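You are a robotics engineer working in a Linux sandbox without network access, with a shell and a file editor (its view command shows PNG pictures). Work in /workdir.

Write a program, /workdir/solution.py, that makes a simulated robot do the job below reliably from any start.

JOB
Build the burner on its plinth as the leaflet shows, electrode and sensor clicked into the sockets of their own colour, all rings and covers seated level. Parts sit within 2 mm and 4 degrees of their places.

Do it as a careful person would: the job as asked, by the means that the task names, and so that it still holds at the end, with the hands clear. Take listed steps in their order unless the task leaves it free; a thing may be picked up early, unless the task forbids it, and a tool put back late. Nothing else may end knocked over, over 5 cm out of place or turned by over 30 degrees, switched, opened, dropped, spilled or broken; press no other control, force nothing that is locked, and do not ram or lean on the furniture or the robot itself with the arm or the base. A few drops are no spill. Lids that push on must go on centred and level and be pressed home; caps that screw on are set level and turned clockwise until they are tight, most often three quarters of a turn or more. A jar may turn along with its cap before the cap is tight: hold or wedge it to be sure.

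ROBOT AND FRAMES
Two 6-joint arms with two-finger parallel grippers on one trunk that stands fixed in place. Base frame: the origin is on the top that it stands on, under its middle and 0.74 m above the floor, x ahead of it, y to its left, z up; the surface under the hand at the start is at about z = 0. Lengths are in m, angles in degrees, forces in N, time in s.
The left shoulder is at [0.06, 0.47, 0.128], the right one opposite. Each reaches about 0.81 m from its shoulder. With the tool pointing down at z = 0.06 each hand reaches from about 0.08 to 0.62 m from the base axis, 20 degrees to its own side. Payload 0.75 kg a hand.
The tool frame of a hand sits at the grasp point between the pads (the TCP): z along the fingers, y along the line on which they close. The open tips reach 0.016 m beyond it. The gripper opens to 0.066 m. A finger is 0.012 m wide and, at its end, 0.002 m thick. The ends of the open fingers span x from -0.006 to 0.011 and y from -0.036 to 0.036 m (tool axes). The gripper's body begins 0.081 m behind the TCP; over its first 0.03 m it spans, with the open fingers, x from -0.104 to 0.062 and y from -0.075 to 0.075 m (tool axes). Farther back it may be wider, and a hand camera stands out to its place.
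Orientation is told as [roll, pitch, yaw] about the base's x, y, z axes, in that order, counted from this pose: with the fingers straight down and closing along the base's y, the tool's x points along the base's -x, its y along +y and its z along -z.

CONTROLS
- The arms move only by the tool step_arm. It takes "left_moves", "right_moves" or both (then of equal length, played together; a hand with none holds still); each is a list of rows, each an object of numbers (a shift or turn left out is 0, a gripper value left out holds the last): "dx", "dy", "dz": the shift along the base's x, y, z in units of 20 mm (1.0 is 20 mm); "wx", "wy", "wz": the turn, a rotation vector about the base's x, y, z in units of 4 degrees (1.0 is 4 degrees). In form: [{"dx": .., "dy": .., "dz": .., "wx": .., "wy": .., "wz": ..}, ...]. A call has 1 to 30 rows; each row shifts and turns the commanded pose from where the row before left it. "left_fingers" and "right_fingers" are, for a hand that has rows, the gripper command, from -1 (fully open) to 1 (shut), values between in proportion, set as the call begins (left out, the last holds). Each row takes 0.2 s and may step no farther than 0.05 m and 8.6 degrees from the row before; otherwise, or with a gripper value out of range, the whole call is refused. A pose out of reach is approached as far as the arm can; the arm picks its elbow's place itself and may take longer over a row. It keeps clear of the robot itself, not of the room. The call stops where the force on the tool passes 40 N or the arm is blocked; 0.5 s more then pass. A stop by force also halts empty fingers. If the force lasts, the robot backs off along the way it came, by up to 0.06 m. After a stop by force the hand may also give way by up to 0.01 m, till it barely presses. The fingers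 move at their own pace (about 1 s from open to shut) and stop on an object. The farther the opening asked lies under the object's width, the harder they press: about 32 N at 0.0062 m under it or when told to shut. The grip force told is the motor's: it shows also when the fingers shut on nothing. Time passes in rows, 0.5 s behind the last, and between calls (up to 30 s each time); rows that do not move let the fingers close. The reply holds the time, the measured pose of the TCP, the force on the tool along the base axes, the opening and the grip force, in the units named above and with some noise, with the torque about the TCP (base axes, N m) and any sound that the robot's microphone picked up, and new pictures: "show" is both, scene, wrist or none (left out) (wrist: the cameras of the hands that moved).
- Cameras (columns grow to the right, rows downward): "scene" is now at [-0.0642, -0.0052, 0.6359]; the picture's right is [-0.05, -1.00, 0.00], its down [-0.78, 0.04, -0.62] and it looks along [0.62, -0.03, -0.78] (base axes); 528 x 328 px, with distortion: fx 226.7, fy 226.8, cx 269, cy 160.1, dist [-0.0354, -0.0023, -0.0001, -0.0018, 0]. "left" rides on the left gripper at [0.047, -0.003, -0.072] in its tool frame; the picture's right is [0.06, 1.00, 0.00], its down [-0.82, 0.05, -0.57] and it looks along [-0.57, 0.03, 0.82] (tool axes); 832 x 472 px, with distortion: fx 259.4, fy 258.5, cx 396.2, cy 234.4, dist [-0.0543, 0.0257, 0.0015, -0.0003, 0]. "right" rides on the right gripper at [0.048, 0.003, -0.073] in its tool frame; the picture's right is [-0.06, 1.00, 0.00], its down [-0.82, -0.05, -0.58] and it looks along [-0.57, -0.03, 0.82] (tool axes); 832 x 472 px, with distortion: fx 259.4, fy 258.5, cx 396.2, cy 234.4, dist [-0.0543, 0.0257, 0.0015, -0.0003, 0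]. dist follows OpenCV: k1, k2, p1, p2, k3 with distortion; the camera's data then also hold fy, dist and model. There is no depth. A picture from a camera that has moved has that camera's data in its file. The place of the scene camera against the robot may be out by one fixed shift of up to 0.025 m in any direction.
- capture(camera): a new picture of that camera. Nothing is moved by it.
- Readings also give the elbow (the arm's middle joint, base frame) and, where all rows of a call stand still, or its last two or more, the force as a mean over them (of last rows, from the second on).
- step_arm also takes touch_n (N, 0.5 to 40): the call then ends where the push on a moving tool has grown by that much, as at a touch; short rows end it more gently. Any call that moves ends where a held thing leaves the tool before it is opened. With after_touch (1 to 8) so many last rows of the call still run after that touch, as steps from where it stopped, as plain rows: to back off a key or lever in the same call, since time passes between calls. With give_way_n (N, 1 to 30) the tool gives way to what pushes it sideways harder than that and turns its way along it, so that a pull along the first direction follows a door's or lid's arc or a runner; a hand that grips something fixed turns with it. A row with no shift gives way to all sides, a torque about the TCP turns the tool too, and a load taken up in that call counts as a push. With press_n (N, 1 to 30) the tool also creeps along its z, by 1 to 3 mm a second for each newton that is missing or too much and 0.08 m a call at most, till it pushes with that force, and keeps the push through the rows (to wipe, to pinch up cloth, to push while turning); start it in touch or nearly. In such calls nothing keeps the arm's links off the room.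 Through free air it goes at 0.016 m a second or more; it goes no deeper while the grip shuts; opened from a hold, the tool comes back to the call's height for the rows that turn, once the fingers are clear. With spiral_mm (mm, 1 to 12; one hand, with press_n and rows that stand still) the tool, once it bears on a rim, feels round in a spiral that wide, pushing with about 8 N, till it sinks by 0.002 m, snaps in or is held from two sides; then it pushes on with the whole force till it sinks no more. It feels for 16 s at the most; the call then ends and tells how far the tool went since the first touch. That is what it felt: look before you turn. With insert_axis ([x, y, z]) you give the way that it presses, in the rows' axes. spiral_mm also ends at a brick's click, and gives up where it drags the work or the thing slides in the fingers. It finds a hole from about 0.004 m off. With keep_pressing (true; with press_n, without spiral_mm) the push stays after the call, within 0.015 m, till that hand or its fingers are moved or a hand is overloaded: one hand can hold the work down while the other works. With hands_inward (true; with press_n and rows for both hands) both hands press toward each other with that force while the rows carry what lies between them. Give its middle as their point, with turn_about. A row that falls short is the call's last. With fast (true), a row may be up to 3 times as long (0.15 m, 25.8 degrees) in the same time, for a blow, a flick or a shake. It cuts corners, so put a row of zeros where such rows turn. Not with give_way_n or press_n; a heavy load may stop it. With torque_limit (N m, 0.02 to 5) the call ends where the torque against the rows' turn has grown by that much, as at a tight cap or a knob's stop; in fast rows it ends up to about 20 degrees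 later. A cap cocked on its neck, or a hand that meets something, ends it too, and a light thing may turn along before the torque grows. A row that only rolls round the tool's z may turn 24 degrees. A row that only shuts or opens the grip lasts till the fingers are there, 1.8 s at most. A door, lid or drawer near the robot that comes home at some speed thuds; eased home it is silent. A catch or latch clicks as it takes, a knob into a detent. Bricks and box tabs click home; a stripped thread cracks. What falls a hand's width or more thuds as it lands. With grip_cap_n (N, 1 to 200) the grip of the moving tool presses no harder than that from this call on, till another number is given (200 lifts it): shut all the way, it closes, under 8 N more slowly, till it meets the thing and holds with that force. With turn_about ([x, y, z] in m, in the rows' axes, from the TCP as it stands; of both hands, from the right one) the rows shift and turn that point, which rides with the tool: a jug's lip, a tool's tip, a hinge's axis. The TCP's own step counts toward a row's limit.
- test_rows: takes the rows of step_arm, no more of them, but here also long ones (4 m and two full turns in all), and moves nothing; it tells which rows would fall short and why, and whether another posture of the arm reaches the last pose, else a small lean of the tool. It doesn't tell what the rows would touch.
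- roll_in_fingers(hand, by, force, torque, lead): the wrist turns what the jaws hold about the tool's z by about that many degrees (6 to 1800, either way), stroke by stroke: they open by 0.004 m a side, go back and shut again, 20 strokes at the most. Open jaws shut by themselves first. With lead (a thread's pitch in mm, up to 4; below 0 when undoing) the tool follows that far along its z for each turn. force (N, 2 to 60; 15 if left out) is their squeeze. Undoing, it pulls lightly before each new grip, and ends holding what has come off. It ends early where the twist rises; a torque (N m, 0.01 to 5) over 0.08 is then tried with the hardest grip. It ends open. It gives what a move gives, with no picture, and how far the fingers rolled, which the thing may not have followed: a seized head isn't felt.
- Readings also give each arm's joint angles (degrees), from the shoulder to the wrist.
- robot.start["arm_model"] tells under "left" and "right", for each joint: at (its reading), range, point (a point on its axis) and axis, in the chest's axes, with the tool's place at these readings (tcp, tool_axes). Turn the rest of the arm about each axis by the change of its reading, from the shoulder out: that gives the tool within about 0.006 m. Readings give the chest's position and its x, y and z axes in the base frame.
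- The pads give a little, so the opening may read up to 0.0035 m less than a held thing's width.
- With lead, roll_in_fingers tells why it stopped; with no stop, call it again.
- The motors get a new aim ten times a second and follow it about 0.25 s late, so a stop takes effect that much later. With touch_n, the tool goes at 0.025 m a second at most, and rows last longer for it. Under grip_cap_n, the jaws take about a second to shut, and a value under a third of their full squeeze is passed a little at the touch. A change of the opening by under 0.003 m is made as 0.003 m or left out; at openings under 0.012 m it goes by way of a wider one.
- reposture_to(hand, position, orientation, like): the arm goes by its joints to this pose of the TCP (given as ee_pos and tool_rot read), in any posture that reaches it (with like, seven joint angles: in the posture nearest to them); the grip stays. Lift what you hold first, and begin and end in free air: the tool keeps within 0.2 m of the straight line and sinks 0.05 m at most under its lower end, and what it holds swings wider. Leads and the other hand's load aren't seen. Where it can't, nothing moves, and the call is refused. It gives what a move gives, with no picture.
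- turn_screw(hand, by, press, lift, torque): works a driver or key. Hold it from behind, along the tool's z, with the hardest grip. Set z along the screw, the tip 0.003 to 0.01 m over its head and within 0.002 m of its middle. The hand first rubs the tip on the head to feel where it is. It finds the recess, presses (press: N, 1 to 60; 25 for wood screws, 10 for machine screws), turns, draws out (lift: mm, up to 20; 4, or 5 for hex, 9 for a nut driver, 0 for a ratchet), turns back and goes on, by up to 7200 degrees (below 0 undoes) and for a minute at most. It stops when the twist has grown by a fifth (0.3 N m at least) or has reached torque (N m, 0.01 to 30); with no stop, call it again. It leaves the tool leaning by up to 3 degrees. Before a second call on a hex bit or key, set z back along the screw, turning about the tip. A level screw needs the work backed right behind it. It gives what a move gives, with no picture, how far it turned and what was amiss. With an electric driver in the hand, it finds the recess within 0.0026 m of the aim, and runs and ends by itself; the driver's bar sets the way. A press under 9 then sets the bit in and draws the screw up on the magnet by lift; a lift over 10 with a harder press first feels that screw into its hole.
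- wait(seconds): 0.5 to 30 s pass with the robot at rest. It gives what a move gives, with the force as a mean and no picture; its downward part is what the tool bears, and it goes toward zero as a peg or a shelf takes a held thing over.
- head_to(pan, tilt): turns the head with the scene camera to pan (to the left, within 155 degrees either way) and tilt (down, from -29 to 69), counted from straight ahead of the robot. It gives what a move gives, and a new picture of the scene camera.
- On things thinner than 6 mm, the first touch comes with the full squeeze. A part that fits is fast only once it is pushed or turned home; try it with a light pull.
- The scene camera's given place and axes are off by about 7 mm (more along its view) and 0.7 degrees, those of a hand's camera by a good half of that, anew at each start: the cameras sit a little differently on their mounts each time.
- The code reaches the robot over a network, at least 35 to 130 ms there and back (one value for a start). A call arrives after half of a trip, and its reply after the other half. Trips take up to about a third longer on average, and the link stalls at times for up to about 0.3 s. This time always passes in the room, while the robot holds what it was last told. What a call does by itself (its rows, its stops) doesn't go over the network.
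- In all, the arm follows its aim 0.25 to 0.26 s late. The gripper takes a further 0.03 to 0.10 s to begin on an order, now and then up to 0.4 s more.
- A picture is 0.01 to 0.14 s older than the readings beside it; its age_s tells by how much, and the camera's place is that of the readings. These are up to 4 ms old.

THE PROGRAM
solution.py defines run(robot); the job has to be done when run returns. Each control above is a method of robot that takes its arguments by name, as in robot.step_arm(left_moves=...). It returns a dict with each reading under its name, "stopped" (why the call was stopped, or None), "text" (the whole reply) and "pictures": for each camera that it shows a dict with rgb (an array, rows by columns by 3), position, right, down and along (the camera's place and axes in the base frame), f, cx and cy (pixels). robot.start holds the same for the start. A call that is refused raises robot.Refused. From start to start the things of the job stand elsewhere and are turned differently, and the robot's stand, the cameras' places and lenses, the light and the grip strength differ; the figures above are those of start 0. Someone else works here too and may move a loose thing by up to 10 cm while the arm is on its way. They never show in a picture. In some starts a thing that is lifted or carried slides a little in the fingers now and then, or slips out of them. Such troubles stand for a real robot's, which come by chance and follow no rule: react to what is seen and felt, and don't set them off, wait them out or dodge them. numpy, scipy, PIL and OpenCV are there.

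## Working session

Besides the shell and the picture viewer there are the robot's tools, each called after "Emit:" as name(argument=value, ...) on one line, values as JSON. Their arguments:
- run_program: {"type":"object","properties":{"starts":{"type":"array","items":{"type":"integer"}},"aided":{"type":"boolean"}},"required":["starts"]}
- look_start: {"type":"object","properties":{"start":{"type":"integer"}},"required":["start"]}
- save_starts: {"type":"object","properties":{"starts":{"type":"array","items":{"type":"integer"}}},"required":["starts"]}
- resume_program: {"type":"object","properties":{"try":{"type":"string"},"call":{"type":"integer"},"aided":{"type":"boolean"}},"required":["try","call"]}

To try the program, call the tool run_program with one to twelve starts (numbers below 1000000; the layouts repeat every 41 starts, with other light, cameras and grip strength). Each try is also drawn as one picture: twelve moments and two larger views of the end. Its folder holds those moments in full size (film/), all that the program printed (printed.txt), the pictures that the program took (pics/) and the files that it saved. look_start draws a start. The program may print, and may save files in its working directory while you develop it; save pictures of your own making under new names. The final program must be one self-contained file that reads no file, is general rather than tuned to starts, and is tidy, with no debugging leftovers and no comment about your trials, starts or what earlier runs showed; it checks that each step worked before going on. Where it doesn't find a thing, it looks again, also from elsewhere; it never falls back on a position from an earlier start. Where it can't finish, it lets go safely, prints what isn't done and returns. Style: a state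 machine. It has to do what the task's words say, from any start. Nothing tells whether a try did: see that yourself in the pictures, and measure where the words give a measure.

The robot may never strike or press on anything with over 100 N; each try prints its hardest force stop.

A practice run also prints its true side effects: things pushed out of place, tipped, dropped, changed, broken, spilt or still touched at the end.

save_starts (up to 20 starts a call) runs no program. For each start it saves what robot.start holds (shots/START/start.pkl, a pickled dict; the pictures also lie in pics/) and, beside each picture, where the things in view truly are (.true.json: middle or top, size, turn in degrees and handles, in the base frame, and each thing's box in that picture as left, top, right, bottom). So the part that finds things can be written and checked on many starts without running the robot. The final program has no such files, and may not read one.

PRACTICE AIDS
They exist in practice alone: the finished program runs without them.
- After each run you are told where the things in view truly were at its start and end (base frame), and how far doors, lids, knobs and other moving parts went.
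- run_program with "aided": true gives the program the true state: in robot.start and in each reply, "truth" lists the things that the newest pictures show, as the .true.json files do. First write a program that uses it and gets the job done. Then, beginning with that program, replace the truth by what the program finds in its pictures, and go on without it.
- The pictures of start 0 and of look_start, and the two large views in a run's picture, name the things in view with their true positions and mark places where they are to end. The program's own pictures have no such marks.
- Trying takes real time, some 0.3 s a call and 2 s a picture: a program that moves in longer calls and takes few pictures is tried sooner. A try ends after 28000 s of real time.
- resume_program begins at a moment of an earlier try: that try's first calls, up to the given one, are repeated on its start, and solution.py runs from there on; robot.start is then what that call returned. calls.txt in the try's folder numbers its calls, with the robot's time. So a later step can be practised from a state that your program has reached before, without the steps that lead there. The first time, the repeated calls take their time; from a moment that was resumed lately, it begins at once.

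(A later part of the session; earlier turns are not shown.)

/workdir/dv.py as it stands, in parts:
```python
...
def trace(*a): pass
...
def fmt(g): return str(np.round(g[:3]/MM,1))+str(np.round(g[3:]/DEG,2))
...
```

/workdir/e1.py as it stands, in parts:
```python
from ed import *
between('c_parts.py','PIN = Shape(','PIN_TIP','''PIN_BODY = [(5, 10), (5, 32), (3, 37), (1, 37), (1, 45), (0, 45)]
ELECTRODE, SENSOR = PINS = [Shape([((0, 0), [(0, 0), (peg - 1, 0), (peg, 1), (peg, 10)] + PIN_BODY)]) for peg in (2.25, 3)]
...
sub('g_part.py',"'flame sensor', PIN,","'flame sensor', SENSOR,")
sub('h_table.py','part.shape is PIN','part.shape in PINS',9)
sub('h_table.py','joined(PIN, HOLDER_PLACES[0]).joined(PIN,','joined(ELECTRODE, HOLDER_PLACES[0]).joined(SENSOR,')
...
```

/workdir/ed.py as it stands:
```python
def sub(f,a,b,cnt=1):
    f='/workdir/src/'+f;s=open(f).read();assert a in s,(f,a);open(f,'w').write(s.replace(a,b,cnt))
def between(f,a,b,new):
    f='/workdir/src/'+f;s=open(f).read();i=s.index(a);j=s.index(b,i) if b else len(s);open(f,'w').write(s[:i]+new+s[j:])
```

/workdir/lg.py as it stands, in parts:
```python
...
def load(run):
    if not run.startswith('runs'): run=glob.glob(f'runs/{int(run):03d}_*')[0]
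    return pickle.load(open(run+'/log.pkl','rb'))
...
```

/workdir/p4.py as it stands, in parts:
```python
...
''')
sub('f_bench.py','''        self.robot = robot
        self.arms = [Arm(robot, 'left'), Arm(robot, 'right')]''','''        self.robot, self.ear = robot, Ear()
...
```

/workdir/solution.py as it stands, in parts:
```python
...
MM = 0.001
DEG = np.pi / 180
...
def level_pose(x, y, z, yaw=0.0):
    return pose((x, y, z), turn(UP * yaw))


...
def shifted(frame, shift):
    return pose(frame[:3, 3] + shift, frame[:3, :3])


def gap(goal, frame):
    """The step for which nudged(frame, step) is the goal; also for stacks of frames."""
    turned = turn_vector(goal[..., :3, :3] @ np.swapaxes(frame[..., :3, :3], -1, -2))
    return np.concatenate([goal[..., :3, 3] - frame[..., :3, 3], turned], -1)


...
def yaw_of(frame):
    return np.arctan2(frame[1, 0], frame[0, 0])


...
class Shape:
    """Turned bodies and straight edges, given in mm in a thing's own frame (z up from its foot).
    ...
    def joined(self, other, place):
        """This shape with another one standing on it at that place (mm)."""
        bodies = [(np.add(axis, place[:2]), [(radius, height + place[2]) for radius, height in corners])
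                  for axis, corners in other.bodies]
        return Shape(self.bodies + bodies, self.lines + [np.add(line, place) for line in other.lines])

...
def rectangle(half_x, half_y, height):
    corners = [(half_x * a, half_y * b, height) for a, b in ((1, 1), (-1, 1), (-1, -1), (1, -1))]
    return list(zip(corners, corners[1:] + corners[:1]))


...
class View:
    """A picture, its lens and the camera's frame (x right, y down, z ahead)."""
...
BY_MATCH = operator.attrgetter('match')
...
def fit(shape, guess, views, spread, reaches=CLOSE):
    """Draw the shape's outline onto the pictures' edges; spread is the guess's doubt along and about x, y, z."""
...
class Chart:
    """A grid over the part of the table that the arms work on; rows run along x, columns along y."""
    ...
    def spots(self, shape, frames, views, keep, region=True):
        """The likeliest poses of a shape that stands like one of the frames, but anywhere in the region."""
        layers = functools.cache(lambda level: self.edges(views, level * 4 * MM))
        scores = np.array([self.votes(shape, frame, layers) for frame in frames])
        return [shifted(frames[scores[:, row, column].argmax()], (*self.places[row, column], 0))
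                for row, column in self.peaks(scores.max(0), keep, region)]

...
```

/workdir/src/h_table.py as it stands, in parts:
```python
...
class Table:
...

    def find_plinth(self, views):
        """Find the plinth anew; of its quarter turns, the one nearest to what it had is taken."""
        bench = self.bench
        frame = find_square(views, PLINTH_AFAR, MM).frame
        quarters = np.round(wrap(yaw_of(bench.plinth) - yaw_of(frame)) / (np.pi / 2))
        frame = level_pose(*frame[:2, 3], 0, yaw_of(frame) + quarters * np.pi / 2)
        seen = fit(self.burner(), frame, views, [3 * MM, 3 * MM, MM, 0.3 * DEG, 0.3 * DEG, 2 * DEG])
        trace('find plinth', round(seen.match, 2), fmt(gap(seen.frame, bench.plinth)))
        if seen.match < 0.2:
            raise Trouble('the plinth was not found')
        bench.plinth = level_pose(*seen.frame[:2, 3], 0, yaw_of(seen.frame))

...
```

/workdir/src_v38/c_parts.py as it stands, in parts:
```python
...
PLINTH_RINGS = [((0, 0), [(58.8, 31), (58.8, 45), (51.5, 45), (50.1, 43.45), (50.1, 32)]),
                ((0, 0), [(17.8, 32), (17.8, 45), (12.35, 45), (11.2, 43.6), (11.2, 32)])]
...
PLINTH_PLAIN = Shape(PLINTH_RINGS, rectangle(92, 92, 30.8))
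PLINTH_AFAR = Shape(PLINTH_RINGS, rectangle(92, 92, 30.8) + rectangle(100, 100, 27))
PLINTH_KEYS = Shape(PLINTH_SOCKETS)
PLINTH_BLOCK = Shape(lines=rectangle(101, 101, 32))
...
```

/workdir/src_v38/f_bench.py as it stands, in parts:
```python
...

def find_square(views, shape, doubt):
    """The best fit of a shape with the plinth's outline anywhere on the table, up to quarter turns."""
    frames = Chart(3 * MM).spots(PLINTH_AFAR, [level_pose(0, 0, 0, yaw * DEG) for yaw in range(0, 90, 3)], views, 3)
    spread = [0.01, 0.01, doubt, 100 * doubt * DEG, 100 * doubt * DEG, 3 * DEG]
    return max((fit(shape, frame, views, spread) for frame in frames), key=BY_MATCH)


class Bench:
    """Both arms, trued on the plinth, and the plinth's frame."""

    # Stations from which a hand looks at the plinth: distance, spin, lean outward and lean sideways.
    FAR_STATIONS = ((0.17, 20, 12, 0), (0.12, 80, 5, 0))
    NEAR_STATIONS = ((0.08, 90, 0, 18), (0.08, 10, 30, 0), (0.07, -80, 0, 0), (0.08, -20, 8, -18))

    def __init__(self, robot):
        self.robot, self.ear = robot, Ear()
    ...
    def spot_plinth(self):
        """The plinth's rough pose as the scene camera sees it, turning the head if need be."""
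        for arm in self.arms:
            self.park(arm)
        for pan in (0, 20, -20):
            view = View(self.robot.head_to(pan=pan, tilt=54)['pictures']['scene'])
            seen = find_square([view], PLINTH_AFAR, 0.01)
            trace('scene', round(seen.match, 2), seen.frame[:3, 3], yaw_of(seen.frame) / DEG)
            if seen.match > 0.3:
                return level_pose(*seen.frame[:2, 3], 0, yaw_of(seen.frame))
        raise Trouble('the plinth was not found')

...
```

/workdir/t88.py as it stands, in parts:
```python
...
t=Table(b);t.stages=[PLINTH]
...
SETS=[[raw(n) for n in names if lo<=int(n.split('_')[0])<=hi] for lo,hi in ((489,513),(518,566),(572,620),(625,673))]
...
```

```bash
cd /workdir && cat > /tmp/e.py <<'E'
from ed import *
between('h_table.py','    def find_plinth(self, views):',"        trace('find plinth'",'''    def find_plinth(self, views):
        """Find the plinth anew with all that is on it; of its quarter turns, the one nearest to what it had is taken."""
        bench, burner = self.bench, self.burner()
        turned = [level_pose(0, 0, 0, yaw_of(bench.plinth) + yaw * DEG) for yaw in range(-45, 45, 3)]
        frames = Chart(3 * MM).spots(burner.joined(PLINTH_EDGE, (0, 0, 0)), turned, views, 3) + [bench.plinth]
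        spread = [3 * MM, 3 * MM, MM, 0.3 * DEG, 0.3 * DEG, 2 * DEG]
        seen = max((fit(burner, frame, views, spread) for frame in frames), key=BY_MATCH)
''')
between('f_bench.py','def find_square','class Bench','''def find_bare_plinth(view):
    """The best fit of the bare plinth anywhere on the table, up to quarter turns."""
    frames = Chart(3 * MM).spots(PLINTH_AFAR, [level_pose(0, 0, 0, yaw * DEG) for yaw in range(0, 90, 3)], [view], 3)
    return max((fit(PLINTH_AFAR, frame, [view], [0.01] * 3 + [DEG, DEG, 3 * DEG]) for frame in frames), key=BY_MATCH)


''')
sub('f_bench.py','find_square([view], PLINTH_AFAR, 0.01)','find_bare_plinth(view)')
sub('c_parts.py','''PLINTH_AFAR = Shape(PLINTH_RINGS, rectangle(92, 92, 30.8) + rectangle(100, 100, 27))
''','''PLINTH_EDGE = Shape(lines=rectangle(100, 100, 27))
PLINTH_AFAR = PLINTH_PLAIN.joined(PLINTH_EDGE, (0, 0, 0))
''')
E
PYTHONPATH=. python3 /tmp/e.py && python3 build.py final && python3 /tmp/chk.py && diff final_v38.py solution.py; cat > t90.py <<'E'
import t88,importlib.util
from dv import *
for S in t88.SETS[:2]:
    t88.t.bench.plinth=shifted(t88.P,np.array([.05,-.06,0]))@level_pose(0,0,0,.3);t88.t.find_plinth(S);print(fmt(gap(t88.t.bench.plinth,t88.P)))
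sp=importlib.util.spec_from_file_location('o','/workdir/final_v38.py');o=importlib.util.module_from_spec(sp);sp.loader.exec_module(o)
print(np.allclose(o.PLINTH_AFAR.points,PLINTH_AFAR.points),np.allclose(o.PLINTH_AFAR.faces,PLINTH_AFAR.faces))
for st in (160,166):
    f=sorted(glob.glob(f'/workdir/runs/039_start{st}/pics/*_scene.png'))[1];p=json.load(open(f[:-3]+'json'));p['rgb']=cv2.imread(f)[:,:,::-1].copy()
    a,b=find_bare_plinth(View(p)),o.find_square([o.View(p)],o.PLINTH_AFAR,0.01);print(a.match,b.match,np.abs(a.frame-b.frame).max())
E
python3 t90.py; cp solution.py final_v39.py; cp -r src src_v39
```

```text
1939 lines
229 126 BRASS_RING = Shape([((0, 0), [(48.2, 1.3), (49.5, 0), (60, 0), (60, 12
230 129 BLACK_RING = Shape([((0, 0), [(42.75, 0), (46.4, 0), (46.4, 6), (62.5,
234 126 HEAD_RIM = ((0, 0), [(43.3, 0), (50, 0), (50, 6), (60, 6), (60, 16), (
236 127 HEAD_EYELETS = [(socket, [(5.6, 8.9), (11.6, 8.9), (11.6, 14.9), (7.1,
['import collections', 'import copy', 'import functools', 'import itertools', 'import operator', 'import re', 'import cv2', 'import numpy as np', 'from scipy.linalg import eigh', 'from scipy.optimize import least_squares', 'from scipy.spatial.transform import Rotation', "        print('Not done: ' + ', '.join(missing) if missing else 'The burner is built.')", '        print(f\'{self.part.name if self.part else "setting up"}: {trouble}\')']
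217c217,218
< PLINTH_AFAR = Shape(PLINTH_RINGS, rectangle(92, 92, 30.8) + rectangle(100, 100, 27))
---
> PLINTH_EDGE = Shape(lines=rectangle(100, 100, 27))
> PLINTH_AFAR = PLINTH_PLAIN.joined(PLINTH_EDGE, (0, 0, 0))
884,888c885,888
< def find_square(views, shape, doubt):
<     """The best fit of a shape with the plinth's outline anywhere on the table, up to quarter turns."""
<     frames = Chart(3 * MM).spots(PLINTH_AFAR, [level_pose(0, 0, 0, yaw * DEG) for yaw in range(0, 90, 3)], views, 3)
<     spread = [0.01, 0.01, doubt, 100 * doubt * DEG, 100 * doubt * DEG, 3 * DEG]
<     return max((fit(shape, frame, views, spread) for frame in frames), key=BY_MATCH)
---
> def find_bare_plinth(view):
>     """The best fit of the bare plinth anywhere on the table, up to quarter turns."""
>     frames = Chart(3 * MM).spots(PLINTH_AFAR, [level_pose(0, 0, 0, yaw * DEG) for yaw in range(0, 90, 3)], [view], 3)
>     return max((fit(PLINTH_AFAR, frame, [view], [0.01] * 3 + [DEG, DEG, 3 * DEG]) for frame in frames), key=BY_MATCH)
949c949
<             seen = find_square([view], PLINTH_AFAR, 0.01)
---
>             seen = find_bare_plinth(view)
1262,1267c1262,1267
<         """Find the plinth anew; of its quarter turns, the one nearest to what it had is taken."""
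<         bench = self.bench
<         frame = find_square(views, PLINTH_AFAR, MM).frame
<         quarters = np.round(wrap(yaw_of(bench.plinth) - yaw_of(frame)) / (np.pi / 2))
<         frame = level_pose(*frame[:2, 3], 0, yaw_of(frame) + quarters * np.pi / 2)
<         seen = fit(self.burner(), frame, views, [3 * MM, 3 * MM, MM, 0.3 * DEG, 0.3 * DEG, 2 * DEG])
---
>         """Find the plinth anew with all that is on it; of its quarter turns, the one nearest to what it had is taken."""
>         bench, burner = self.bench, self.burner()
>         turned = [level_pose(0, 0, 0, yaw_of(bench.plinth) + yaw * DEG) for yaw in range(-45, 45, 3)]
>         frames = Chart(3 * MM).spots(burner.joined(PLINTH_EDGE, (0, 0, 0)), turned, views, 3) + [bench.plinth]
>         spread = [3 * MM, 3 * MM, MM, 0.3 * DEG, 0.3 * DEG, 2 * DEG]
>         seen = max((fit(burner, frame, views, spread) for frame in frames), key=BY_MATCH)
[ 0.35 -0.02  0.  ] 80.36674361619515
[-0.6  0.2  0. ][ 0.    0.   -0.28]
[-0.6  0.1  0. ][ 0.   0.  -0.3]
True True
0.7126000089748062 0.7126000089748062 0.0
0.7350147616158647 0.7350147616158647 0.0
```

Emit:
run_program(starts=[167,168,169,170,171,172,173,174,175,176,177,178], aided=false)

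```text
start 167: the program ran to its end; ended at 1222 s after 847 calls; force stops 0; side effects: none; picture: runs/041_start167/film.png
truly, at the start (base frame, m): burner plinth middle [0.3, -0.02, 0.023], turned -90.0 degrees; mixing tube middle [0.155, -0.019, 0.017], turned 30.0 degrees; spoked burner head middle [0.462, 0.286, 0.023], turned -7.0 degrees; brass flame ring middle [0.289, 0.401, 0.019], turned 132.0 degrees; black cover ring middle [0.385, -0.295, 0.019], turned -179.0 degrees; small brass crown middle [0.207, -0.434, 0.022], turned 33.0 degrees; small black cover middle [0.244, -0.223, 0.02], turned 78.0 degrees; spark electrode middle [0.419, -0.378, 0.036], turned -89.0 degrees; flame sensor middle [0.359, -0.379, 0.036], turned -89.0 degrees; burner parts board middle [0.322, -0.295, 0.012], turned -89.0 degrees; burner ring board middle [0.34, 0.26, 0.006], turned -90.0 degrees; burner leaflet middle [0.618, -0.029, 0.133], turned -91.0 degrees
truly, at the end (base frame, m): burner plinth middle [0.3, -0.02, 0.023], turned -90.0 degrees; mixing tube middle [0.3, -0.02, 0.05], turned -62.0 degrees; spoked burner head middle [0.3, -0.02, 0.05], turned -91.0 degrees; brass flame ring middle [0.3, -0.02, 0.062], turned 19.0 degrees; black cover ring middle [0.3, -0.02, 0.07], turned -125.0 degrees; small brass crown middle [0.3, -0.02, 0.065], turned 69.0 degrees; small black cover middle [0.3, -0.02, 0.076], turned 78.0 degrees; spark electrode middle [0.3, 0.013, 0.056], turned -33.0 degrees; flame sensor middle [0.333, -0.02, 0.056], turned -76.0 degrees; burner parts board middle [0.321, -0.296, 0.012], turned -89.0 degrees; burner ring board middle [0.34, 0.26, 0.006], turned -90.0 degrees; teal t-shirt middle [0.246,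 -0.648, 0.022], its own corners (two of the hem, then the upper outer ends) [[0.269, -0.698, 0.003], [0.24, -0.644, 0.002], [0.307, -0.615, 0.001], [0.131, -0.692, 0.001]], the middle of its top edge [0.21, -0.603, 0.002], 22% lying open
brass ring: it is not between the fingers
brass crown: the arm was stopped on its way
brass crown: it is not where it was seen
brass crown: it was not found
brass crown: the arm was stopped on its way
brass crown: it was not found
The burner is built.

start 168: the program ran to its end; ended at 650 s after 503 calls; force stops 0; side effects: none; picture: runs/041_start168/film.png
truly, at the start (base frame, m): burner plinth middle [0.259, -0.072, 0.023], turned -78.0 degrees; mixing tube middle [0.158, 0.109, 0.017], turned 173.0 degrees; spoked burner head middle [0.371, 0.142, 0.023], turned 0.0 degrees; brass flame ring middle [0.3, 0.275, 0.019], turned -90.0 degrees; black cover ring middle [0.405, -0.29, 0.019], turned -90.0 degrees; small brass crown middle [0.321, -0.471, 0.022], turned -77.0 degrees; small black cover middle [0.263, -0.314, 0.02], turned -147.0 degrees; spark electrode middle [0.435, -0.435, 0.036], turned -90.0 degrees; flame sensor middle [0.375, -0.435, 0.036], turned -90.0 degrees; burner parts board middle [0.34, -0.35, 0.012], turned -90.0 degrees; burner ring board middle [0.34, 0.21, 0.006], turned -90.0 degrees; teal t-shirt middle [0.245, -0.698, 0.022], its own corners (two of the hem, then the upper outer ends) [[0.268, -0.749, 0.003], [0.239, -0.694, 0.002], [0.307, -0.666, 0.001], [0.13, -0.742, 0.001]], the middle of its top edge [0.21, -0.653, 0.002], 22% lying open; burner leaflet middle [0.62, -0.12, 0.133], turned -90.0 degrees
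truly, at the end (base frame, m): burner plinth middle [0.259, -0.072, 0.023], turned -78.0 degrees; mixing tube middle [0.259, -0.073, 0.05], turned -146.0 degrees; spoked burner head middle [0.26, -0.073, 0.05], turned -78.0 degrees; brass flame ring middle [0.259, -0.072, 0.062], turned -16.0 degrees; black cover ring middle [0.259, -0.072, 0.07], turned -41.0 degrees; small brass crown middle [0.26, -0.073, 0.065], turned -15.0 degrees; small black cover middle [0.26, -0.073, 0.076], turned -115.0 degrees; spark electrode middle [0.252, -0.04, 0.056], turned -16.0 degrees; flame sensor middle [0.291, -0.065, 0.056], turned -43.0 degrees; burner parts board middle [0.34, -0.35, 0.012], turned -90.0 degrees; burner ring board middle [0.34, 0.21, 0.006], turned -90.0 degrees; teal t-shirt middle [0.245, -0.698, 0.022], its own corners (two of the hem, then the upper outer ends) [[0.268, -0.749, 0.003], [0.239, -0.694, 0.002], [0.307, -0.666, 0.001], [0.13, -0.742, 0.001]], the middle of its top edge [0.21, -0.653, 0.002], 22% lying open
The burner is built.

start 169: the program ran to its end; ended at 734 s after 540 calls; force stops 0; side effects: none; picture: runs/041_start169/film.png
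truly, at the start (base frame, m): burner plinth middle [0.3, -0.02, 0.023], turned -90.0 degrees; mixing tube middle [0.173, 0.07, 0.017], turned -178.0 degrees; spoked burner head middle [0.47, 0.296, 0.023], turned 84.0 degrees; brass flame ring middle [0.294, 0.387, 0.019], turned 119.0 degrees; black cover ring middle [0.416, -0.292, 0.019], turned 93.0 degrees; small brass crown middle [0.3, -0.361, 0.022], turned 38.0 degrees; small black cover middle [0.191, -0.226, 0.02], turned 134.0 degrees; spark electrode middle [0.435, -0.385, 0.036], turned -90.0 degrees; flame sensor middle [0.375, -0.385, 0.036], turned -90.0 degrees; burner parts board middle [0.34, -0.3, 0.012], turned -90.0 degrees; burner leaflet middle [0.605, -0.02, 0.133], turned -90.0 degrees; burner ring board middle [0.33, 0.28, 0.006], turned -89.0 degrees
truly, at the end (base frame, m): burner plinth middle [0.3, -0.02, 0.023], turned -90.0 degrees; mixing tube middle [0.3, -0.02, 0.05], turned 81.0 degrees; spoked burner head middle [0.299, -0.02, 0.05], turned -90.0 degrees; brass flame ring middle [0.3, -0.02, 0.062], turned 58.0 degrees; black cover ring middle [0.301, -0.021, 0.07], turned 128.0 degrees; small brass crown middle [0.299, -0.021, 0.065], turned 78.0 degrees; small black cover middle [0.3, -0.021, 0.076], turned 123.0 degrees; spark electrode middle [0.3, 0.012, 0.056], turned -41.0 degrees; flame sensor middle [0.333, -0.02, 0.056], turned -45.0 degrees; burner parts board middle [0.339, -0.3, 0.012], turned -90.0 degrees; burner ring board middle [0.33, 0.28, 0.006], turned -89.0 degrees; teal t-shirt middle [0.245, -0.648, 0.022], its own corners (two of the hem, then the upper outer ends) [[0.268, -0.699, 0.003], [0.239, -0.644, 0.002], [0.307, -0.616, 0.001], [0.13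, -0.692, 0.001]], the middle of its top edge [0.21, -0.603, 0.002], 22% lying open
black ring: it is not where it was seen
The burner is built.

start 170: the program ran to its end; ended at 760 s after 578 calls; force stops 0; side effects: none; picture: runs/041_start170/film.png
truly, at the start (base frame, m): burner plinth middle [0.303, -0.061, 0.023], turned -91.0 degrees; mixing tube middle [0.212, 0.082, 0.029], turned -157.0 degrees; spoked burner head middle [0.41, 0.15, 0.023], turned -50.0 degrees; brass flame ring middle [0.324, 0.361, 0.018], turned -21.0 degrees; black cover ring middle [0.344, -0.333, 0.019], turned 94.0 degrees; small brass crown middle [0.397, -0.506, 0.016], turned -146.0 degrees; small black cover middle [0.169, -0.291, 0.01], turned -62.0 degrees; spark electrode middle [0.433, -0.428, 0.036], turned -90.0 degrees; flame sensor middle [0.373, -0.428, 0.036], turned -90.0 degrees; burner parts board middle [0.338, -0.344, 0.012], turned -90.0 degrees; burner ring board middle [0.34, 0.21, 0.006], turned -90.0 degrees; teal t-shirt middle [0.245, -0.698, 0.022], its own corners (two of the hem, then the upper outer ends) [[0.268, -0.749, 0.003], [0.239, -0.694, 0.002], [0.307, -0.666, 0.001], [0.13, -0.742, 0.001]], the middle of its top edge [0.21, -0.653, 0.002], 22% lying open; burner leaflet middle [0.617, -0.116, 0.133], turned -88.0 degrees
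truly, at the end (base frame, m): burner plinth middle [0.303, -0.061, 0.023], turned -91.0 degrees; mixing tube middle [0.303, -0.06, 0.05], turned 170.0 degrees; spoked burner head middle [0.303, -0.06, 0.05], turned -91.0 degrees; brass flame ring middle [0.303, -0.06, 0.062], turned -118.0 degrees; black cover ring middle [0.302, -0.061, 0.07], turned 133.0 degrees; small brass crown middle [0.303, -0.06, 0.065], turned -31.0 degrees; small black cover middle [0.302, -0.06, 0.076], turned -174.0 degrees; spark electrode middle [0.304, -0.028, 0.056], turned -33.0 degrees; flame sensor middle [0.335, -0.061, 0.056], turned -51.0 degrees; burner parts board middle [0.337, -0.344, 0.012], turned -90.0 degrees; burner ring board middle [0.34, 0.21, 0.006], turned -90.0 degrees; teal t-shirt middle [0.245, -0.698, 0.022], its own corners (two of the hem, then the upper outer ends) [[0.268, -0.749, 0.003], [0.239, -0.694, 0.002], [0.307, -0.666, 0.001], [0.13, -0.742, 0.001]], the middle of its top edge [0.21, -0.653, 0.002], 22% lying open
brass ring: it does not go home
black ring: it is not where it was seen
The burner is built.

start 171: the program ran to its end; ended at 886 s after 629 calls; force stops 0; side effects: none; picture: runs/041_start171/film.png
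truly, at the start (base frame, m): burner plinth middle [0.3, -0.02, 0.023], turned -90.0 degrees; mixing tube middle [0.15, 0.17, 0.017], turned -3.0 degrees; spoked burner head middle [0.322, 0.233, 0.023], turned 107.0 degrees; brass flame ring middle [0.267, 0.408, 0.019], turned -131.0 degrees; black cover ring middle [0.403, -0.266, 0.019], turned -170.0 degrees; small brass crown middle [0.432, -0.484, 0.01], turned 84.0 degrees; small black cover middle [0.159, -0.216, 0.008], turned -156.0 degrees; spark electrode middle [0.435, -0.385, 0.036], turned -90.0 degrees; flame sensor middle [0.375, -0.385, 0.036], turned -90.0 degrees; burner parts board middle [0.34, -0.3, 0.012], turned -90.0 degrees; burner ring board middle [0.322, 0.265, 0.006], turned -92.0 degrees; burner leaflet middle [0.615, -0.067, 0.133], turned -91.0 degrees; teal t-shirt middle [0.245, -0.648, 0.022], its own corners (two of the hem, then the upper outer ends) [[0.268, -0.699, 0.003], [0.239, -0.644, 0.002], [0.307, -0.616, 0.001], [0.13, -0.692, 0.001]], the middle of its top edge [0.21, -0.603, 0.002], 22% lying open
truly, at the end (base frame, m): burner plinth middle [0.3, -0.02, 0.023], turned -90.0 degrees; mixing tube middle [0.3, -0.02, 0.05], turned -56.0 degrees; spoked burner head middle [0.3, -0.02, 0.05], turned -88.0 degrees; brass flame ring middle [0.301, -0.02, 0.062], turned 144.0 degrees; black cover ring middle [0.3, -0.021, 0.07], turned -129.0 degrees; small brass crown middle [0.301, -0.021, 0.065], turned 116.0 degrees; small black cover middle [0.301, -0.021, 0.076], turned -78.0 degrees; spark electrode middle [0.3, 0.012, 0.056], turned -23.0 degrees; flame sensor middle [0.333, -0.02, 0.056], turned -101.0 degrees; burner parts board middle [0.34, -0.3,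 0.012], turned -90.0 degrees; burner ring board middle [0.322, 0.265, 0.006], turned -92.0 degrees; teal t-shirt middle [0.245, -0.648, 0.022], its own corners (two of the hem, then the upper outer ends) [[0.268, -0.699, 0.003], [0.239, -0.644, 0.002], [0.307, -0.616, 0.001], [0.13, -0.692, 0.001]], the middle of its top edge [0.21, -0.603, 0.002], 22% lying open
mixing tube: it does not go home
black cover: the arm was stopped on its way
The burner is built.

start 172: the program ran to its end; ended at 749 s after 566 calls; force stops 0; side effects: none; picture: runs/041_start172/film.png
truly, at the start (base frame, m): burner plinth middle [0.346, -0.026, 0.023], turned 171.0 degrees; mixing tube middle [0.151, -0.056, 0.017], turned 65.0 degrees; spoked burner head middle [0.41, 0.2, 0.023], turned -50.0 degrees; brass flame ring middle [0.364, 0.39, 0.019], turned -31.0 degrees; black cover ring middle [0.401, -0.265, 0.019], turned 2.0 degrees; small brass crown middle [0.294, -0.44, 0.022], turned -9.0 degrees; small black cover middle [0.253, -0.263, 0.02], turned 136.0 degrees; spark electrode middle [0.435, -0.385, 0.036], turned -90.0 degrees; flame sensor middle [0.375, -0.385, 0.036], turned -90.0 degrees; burner parts board middle [0.34, -0.3, 0.012], turned -90.0 degrees; burner leaflet middle [0.611, -0.014, 0.133], turned -90.0 degrees; burner ring board middle [0.34, 0.26, 0.006], turned -90.0 degrees; teal t-shirt middle [0.246, -0.648, 0.022], its own corners (two of the hem, then the upper outer ends) [[0.269, -0.698, 0.003], [0.24, -0.644, 0.002], [0.307, -0.615, 0.001], [0.131, -0.692, 0.001]], the middle of its top edge [0.21, -0.603, 0.002], 22% lying open
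truly, at the end (base frame, m): burner plinth middle [0.346, -0.026, 0.023], turned 171.0 degrees; mixing tube middle [0.346, -0.026, 0.05], turned -21.0 degrees; spoked burner head middle [0.346, -0.027, 0.05], turned 171.0 degrees; brass flame ring middle [0.346, -0.027, 0.062], turned -118.0 degrees; black cover ring middle [0.346, -0.026, 0.07], turned 45.0 degrees; small brass crown middle [0.346, -0.026, 0.065], turned 33.0 degrees; small black cover middle [0.346, -0.027, 0.076], turned 140.0 degrees; spark electrode middle [0.378, -0.031, 0.056], turned -54.0 degrees; flame sensor middle [0.341, -0.058, 0.056], turned -49.0 degrees; burner parts board middle [0.34, -0.3, 0.012], turned -90.0 degrees; burner ring board middle [0.34, 0.26, 0.006], turned -90.0 degrees; teal t-shirt middle [0.246, -0.648, 0.022], its own corners (two of the hem, then the upper outer ends) [[0.269, -0.698, 0.003], [0.24, -0.644, 0.002], [0.307, -0.615, 0.001], [0.131, -0.692, 0.001]], the middle of its top edge [0.21, -0.603, 0.002], 22% lying open
black cover: it was moved
The burner is built.

start 173: the program ran to its end; ended at 663 s after 504 calls; force stops 0; side effects: none; picture: runs/041_start173/film.png
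truly, at the start (base frame, m): burner plinth middle [0.305, -0.024, 0.023], turned -87.0 degrees; mixing tube middle [0.234, 0.166, 0.029], turned 86.0 degrees; spoked burner head middle [0.395, 0.207, 0.023], turned -54.0 degrees; brass flame ring middle [0.316, 0.388, 0.019], turned 177.0 degrees; black cover ring middle [0.383, -0.265, 0.019], turned 162.0 degrees; small brass crown middle [0.248, -0.442, 0.022], turned -73.0 degrees; small black cover middle [0.149, -0.272, 0.008], turned -41.0 degrees; spark electrode middle [0.435, -0.385, 0.036], turned -90.0 degrees; flame sensor middle [0.375, -0.385, 0.036], turned -90.0 degrees; burner parts board middle [0.34, -0.3, 0.012], turned -90.0 degrees; burner ring board middle [0.329, 0.271, 0.006], turned -94.0 degrees; burner leaflet middle [0.622, -0.015, 0.133], turned -90.0 degrees
truly, at the end (base frame, m): burner plinth middle [0.305, -0.024, 0.023], turned -87.0 degrees; mixing tube middle [0.305, -0.024, 0.05], turned 109.0 degrees; spoked burner head middle [0.305, -0.025, 0.05], turned -87.0 degrees; brass flame ring middle [0.305, -0.025, 0.062], turned 117.0 degrees; black cover ring middle [0.305, -0.025, 0.07], turned 176.0 degrees; small brass crown middle [0.305, -0.025, 0.065], turned -26.0 degrees; small black cover middle [0.306, -0.024, 0.076], turned -23.0 degrees; spark electrode middle [0.303, 0.008, 0.056], turned -43.0 degrees; flame sensor middle [0.337, -0.023, 0.056], turned -48.0 degrees; burner parts board middle [0.34, -0.3, 0.012], turned -90.0 degrees; burner ring board middle [0.329, 0.271, 0.006], turned -94.0 degrees; teal t-shirt middle [0.246, -0.648, 0.022], its own corners (two of the hem, then the upper outer ends) [[0.269, -0.698, 0.003], [0.24, -0.644, 0.002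], [0.307, -0.615, 0.001], [0.131, -0.692, 0.001]], the middle of its top edge [0.21, -0.603, 0.002], 22% lying open
The burner is built.

start 174: the program ran to its end; ended at 688 s after 534 calls; force stops 0; side effects: none; picture: runs/041_start174/film.png
truly, at the start (base frame, m): burner plinth middle [0.34, -0.022, 0.023], turned 171.0 degrees; mixing tube middle [0.249, 0.148, 0.029], turned 171.0 degrees; spoked burner head middle [0.41, 0.2, 0.023], turned -50.0 degrees; brass flame ring middle [0.3, 0.325, 0.019], turned -90.0 degrees; black cover ring middle [0.405, -0.24, 0.019], turned -90.0 degrees; small brass crown middle [0.272, -0.348, 0.022], turned 73.0 degrees; small black cover middle [0.207, -0.23, 0.02], turned 164.0 degrees; spark electrode middle [0.435, -0.385, 0.036], turned -90.0 degrees; flame sensor middle [0.375, -0.385, 0.036], turned -90.0 degrees; burner parts board middle [0.34, -0.3, 0.012], turned -90.0 degrees; burner ring board middle [0.34, 0.26, 0.006], turned -90.0 degrees; burner leaflet middle [0.618, -0.034, 0.133], turned -90.0 degrees
truly, at the end (base frame, m): burner plinth middle [0.34, -0.022, 0.023], turned 171.0 degrees; mixing tube middle [0.341, -0.022, 0.05], turned 166.0 degrees; spoked burner head middle [0.341, -0.023, 0.05], turned 171.0 degrees; brass flame ring middle [0.341, -0.022, 0.062], turned -141.0 degrees; black cover ring middle [0.34, -0.023, 0.07], turned -51.0 degrees; small brass crown middle [0.341, -0.023, 0.065], turned 89.0 degrees; small black cover middle [0.34, -0.023, 0.076], turned 150.0 degrees; spark electrode middle [0.372, -0.028, 0.056], turned -98.0 degrees; flame sensor middle [0.335, -0.054, 0.056], turned -54.0 degrees; burner parts board middle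 [0.34, -0.3, 0.012], turned -90.0 degrees; burner ring board middle [0.34, 0.26, 0.006], turned -90.0 degrees; teal t-shirt middle [0.246, -0.648, 0.022], its own corners (two of the hem, then the upper outer ends) [[0.269, -0.698, 0.003], [0.24, -0.644, 0.002], [0.307, -0.615, 0.001], [0.131, -0.692, 0.001]], the middle of its top edge [0.21, -0.603, 0.002], 22% lying open
The burner is built.

start 175: the program ran to its end; ended at 656 s after 508 calls; force stops 0; side effects: none; picture: runs/041_start175/film.png
truly, at the start (base frame, m): burner plinth middle [0.218, -0.012, 0.023], turned 174.0 degrees; mixing tube middle [0.15, 0.166, 0.017], turned -126.0 degrees; spoked burner head middle [0.304, 0.202, 0.023], turned -150.0 degrees; brass flame ring middle [0.315, 0.379, 0.019], turned -112.0 degrees; black cover ring middle [0.405, -0.24, 0.019], turned -90.0 degrees; small brass crown middle [0.313, -0.369, 0.022], turned 28.0 degrees; small black cover middle [0.15, -0.258, 0.008], turned 139.0 degrees; spark electrode middle [0.435, -0.385, 0.036], turned -90.0 degrees; flame sensor middle [0.375, -0.385, 0.036], turned -90.0 degrees; burner parts board middle [0.34, -0.3, 0.012], turned -90.0 degrees; burner ring board middle [0.34, 0.26, 0.006], turned -90.0 degrees; burner leaflet middle [0.61, -0.026, 0.133], turned -89.0 degrees; teal t-shirt middle [0.245, -0.648, 0.022], its own corners (two of the hem, then the upper outer ends) [[0.268, -0.699, 0.003], [0.239, -0.644, 0.002], [0.307, -0.616, 0.001], [0.13, -0.692, 0.001]], the middle of its top edge [0.21, -0.603, 0.002], 22% lying open
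truly, at the end (base frame, m): burner plinth middle [0.218, -0.012, 0.023], turned 174.0 degrees; mixing tube middle [0.218, -0.011, 0.05], turned -118.0 degrees; spoked burner head middle [0.218, -0.012, 0.05], turned 173.0 degrees; brass flame ring middle [0.218, -0.012, 0.062], turned -157.0 degrees; black cover ring middle [0.217, -0.012, 0.07], turned -66.0 degrees; small brass crown middle [0.218, -0.011, 0.065], turned 66.0 degrees; small black cover middle [0.217, -0.011, 0.076], turned 168.0 degrees; spark electrode middle [0.25, -0.015, 0.056], turned -35.0 degrees; flame sensor middle [0.215, -0.044, 0.056], turned -39.0 degrees; burner parts board middle [0.34, -0.3, 0.012], turned -90.0 degrees; burner ring board middle [0.34, 0.26, 0.006], turned -90.0 degrees; teal t-shirt middle [0.245, -0.648, 0.022], its own corners (two of the hem, then the upper outer ends) [[0.268, -0.699, 0.003], [0.239, -0.644, 0.002], [0.307, -0.616, 0.001], [0.13, -0.692, 0.001]], the middle of its top edge [0.21, -0.603, 0.002], 22% lying open
The burner is built.

start 176: the program ran to its end; ended at 686 s after 495 calls; force stops 0; side effects: none; picture: runs/041_start176/film.png
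truly, at the start (base frame, m): burner plinth middle [0.305, -0.013, 0.023], turned -89.0 degrees; mixing tube middle [0.171, 0.027, 0.017], turned -166.0 degrees; spoked burner head middle [0.458, 0.29, 0.023], turned 85.0 degrees; brass flame ring middle [0.295, 0.349, 0.019], turned -94.0 degrees; black cover ring middle [0.409, -0.263, 0.019], turned 164.0 degrees; small brass crown middle [0.292, -0.334, 0.022], turned 162.0 degrees; small black cover middle [0.242, -0.223, 0.02], turned -100.0 degrees; spark electrode middle [0.435, -0.385, 0.036], turned -90.0 degrees; flame sensor middle [0.375, -0.385, 0.036], turned -90.0 degrees; burner parts board middle [0.34, -0.3, 0.012], turned -90.0 degrees; burner ring board middle [0.331, 0.282, 0.006], turned -94.0 degrees; burner leaflet middle [0.614, -0.012, 0.133], turned -91.0 degrees
truly, at the end (base frame, m): burner plinth middle [0.305, -0.013, 0.023], turned -89.0 degrees; mixing tube middle [0.305, -0.013, 0.05], turned 101.0 degrees; spoked burner head middle [0.305, -0.013, 0.05], turned -88.0 degrees; brass flame ring middle [0.305, -0.012, 0.062], turned -137.0 degrees; black cover ring middle [0.306, -0.013, 0.07], turned -152.0 degrees; small brass crown middle [0.305, -0.013, 0.065], turned -166.0 degrees; small black cover middle [0.305, -0.013, 0.076], turned -95.0 degrees; spark electrode middle [0.305, 0.019, 0.056], turned -33.0 degrees; flame sensor middle [0.338, -0.013, 0.056], turned -54.0 degrees; burner parts board middle [0.34, -0.3, 0.012], turned -90.0 degrees; burner ring board middle [0.331, 0.282, 0.006], turned -94.0 degrees; teal t-shirt middle [0.246, -0.648, 0.022], its own corners (two of the hem, then the upper outer ends) [[0.269, -0.698, 0.003], [0.24, -0.644, 0.002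], [0.307, -0.615, 0.001], [0.131, -0.692, 0.001]], the middle of its top edge [0.21, -0.603, 0.002], 22% lying open
The burner is built.

start 177: the program ran to its end; ended at 768 s after 562 calls; force stops 0; side effects: none; picture: runs/041_start177/film.png
truly, at the start (base frame, m): burner plinth middle [0.222, -0.079, 0.023], turned -94.0 degrees; mixing tube middle [0.215, 0.091, 0.029], turned -31.0 degrees; spoked burner head middle [0.383, 0.153, 0.023], turned -55.0 degrees; brass flame ring middle [0.267, 0.348, 0.019], turned -66.0 degrees; black cover ring middle [0.405, -0.29, 0.019], turned -90.0 degrees; small brass crown middle [0.293, -0.365, 0.022], turned 101.0 degrees; small black cover middle [0.195, -0.297, 0.02], turned -124.0 degrees; spark electrode middle [0.435, -0.435, 0.036], turned -90.0 degrees; flame sensor middle [0.375, -0.435, 0.036], turned -90.0 degrees; burner ring board middle [0.318, 0.219, 0.006], turned -95.0 degrees; burner parts board middle [0.34, -0.35, 0.012], turned -90.0 degrees; teal t-shirt middle [0.246, -0.698, 0.022], its own corners (two of the hem, then the upper outer ends) [[0.269, -0.748, 0.003], [0.24, -0.694, 0.002], [0.307, -0.665, 0.001], [0.131, -0.742, 0.001]], the middle of its top edge [0.21, -0.653, 0.002], 22% lying open
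truly, at the end (base frame, m): burner plinth middle [0.222, -0.079, 0.023], turned -94.0 degrees; mixing tube middle [0.222, -0.079, 0.05], turned -73.0 degrees; spoked burner head middle [0.221, -0.08, 0.05], turned -94.0 degrees; brass flame ring middle [0.222, -0.079, 0.062], turned -81.0 degrees; black cover ring middle [0.222, -0.08, 0.07], turned -60.0 degrees; small brass crown middle [0.221, -0.079, 0.065], turned -66.0 degrees; small black cover middle [0.221, -0.08, 0.076], turned -134.0 degrees; spark electrode middle [0.224, -0.047, 0.056], turned -30.0 degrees; flame sensor middle [0.254, -0.082, 0.056], turned -33.0 degrees; burner parts board middle [0.339, -0.35, 0.012], turned -90.0 degrees; burner ring board middle [0.318, 0.219, 0.006], turned -95.0 degrees; teal t-shirt middle [0.246, -0.698, 0.022], its own corners (two of the hem, then the upper outer ends) [[0.269, -0.748, 0.003], [0.24, -0.694, 0.002], [0.307, -0.665, 0.001], [0.131, -0.742, 0.001]], the middle of its top edge [0.21, -0.653, 0.002], 22% lying open
brass crown: it does not sit well
brass crown: it does not sit well
The burner is built.

start 178: the program ran to its end; ended at 733 s after 560 calls; force stops 0; side effects: none; picture: runs/041_start178/film.png
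truly, at the start (base frame, m): burner plinth middle [0.3, -0.12, 0.023], turned -90.0 degrees; mixing tube middle [0.147, -0.18, 0.017], turned -159.0 degrees; spoked burner head middle [0.351, 0.097, 0.023], turned -158.0 degrees; brass flame ring middle [0.285, 0.321, 0.018], turned 127.0 degrees; black cover ring middle [0.382, -0.337, 0.019], turned -2.0 degrees; small brass crown middle [0.208, -0.49, 0.022], turned -57.0 degrees; small black cover middle [0.198, -0.337, 0.02], turned 24.0 degrees; spark electrode middle [0.435, -0.485, 0.036], turned -90.0 degrees; flame sensor middle [0.375, -0.485, 0.036], turned -90.0 degrees; burner ring board middle [0.31, 0.167, 0.006], turned -94.0 degrees; burner parts board middle [0.34, -0.4, 0.012], turned -90.0 degrees; burner leaflet middle [0.616, -0.138, 0.133], turned -89.0 degrees
truly, at the end (base frame, m): burner plinth middle [0.3, -0.12, 0.023], turned -90.0 degrees; mixing tube middle [0.3, -0.12, 0.05], turned 179.0 degrees; spoked burner head middle [0.3, -0.12, 0.05], turned -90.0 degrees; brass flame ring middle [0.3, -0.12, 0.062], turned -37.0 degrees; black cover ring middle [0.3, -0.12, 0.07], turned 50.0 degrees; small brass crown middle [0.3, -0.12, 0.065], turned -6.0 degrees; small black cover middle [0.301, -0.12, 0.076], turned 33.0 degrees; spark electrode middle [0.3, -0.087, 0.056], turned 1.0 degrees; flame sensor middle [0.333, -0.12, 0.056], turned -26.0 degrees; burner parts board middle [0.34, -0.4, 0.012], turned -90.0 degrees; burner ring board middle [0.31, 0.167, 0.006], turned -94.0 degrees; teal t-shirt middle [0.246, -0.748, 0.022], its own corners (two of the hem, then the upper outer ends) [[0.269, -0.798, 0.003], [0.24, -0.744, 0.002], [0.307, -0.715, 0.001], [0.131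, -0.792, 0.001]], the middle of its top edge [0.21, -0.703, 0.002], 22% lying open
brass ring: it does not go home
The burner is built.
```

```bash
cd /workdir && cmp solution.py final_v39.py && echo same && ls runs | tail -14 && ls runs/041_start167 runs/041_start171 && echo ---167 && cat runs/041_start167/printed.txt | head -60 && echo ---171 && cat runs/041_start171/printed.txt | head -60
```

```text
same
039_start165
039_start166
041_start167
041_start168
041_start169
041_start170
041_start171
041_start172
041_start173
041_start174
041_start175
041_start176
041_start177
041_start178
runs/041_start167:
calls.txt
film
film.png
pics
printed.txt
solution.py

runs/041_start171:
calls.txt
film
film.png
pics
printed.txt
solution.py
---167
brass ring: it is not between the fingers
brass crown: the arm was stopped on its way
brass crown: it is not where it was seen
brass crown: it was not found
brass crown: the arm was stopped on its way
brass crown: it was not found
The burner is built.
---171
mixing tube: it does not go home
black cover: the arm was stopped on its way
The burner is built.
```

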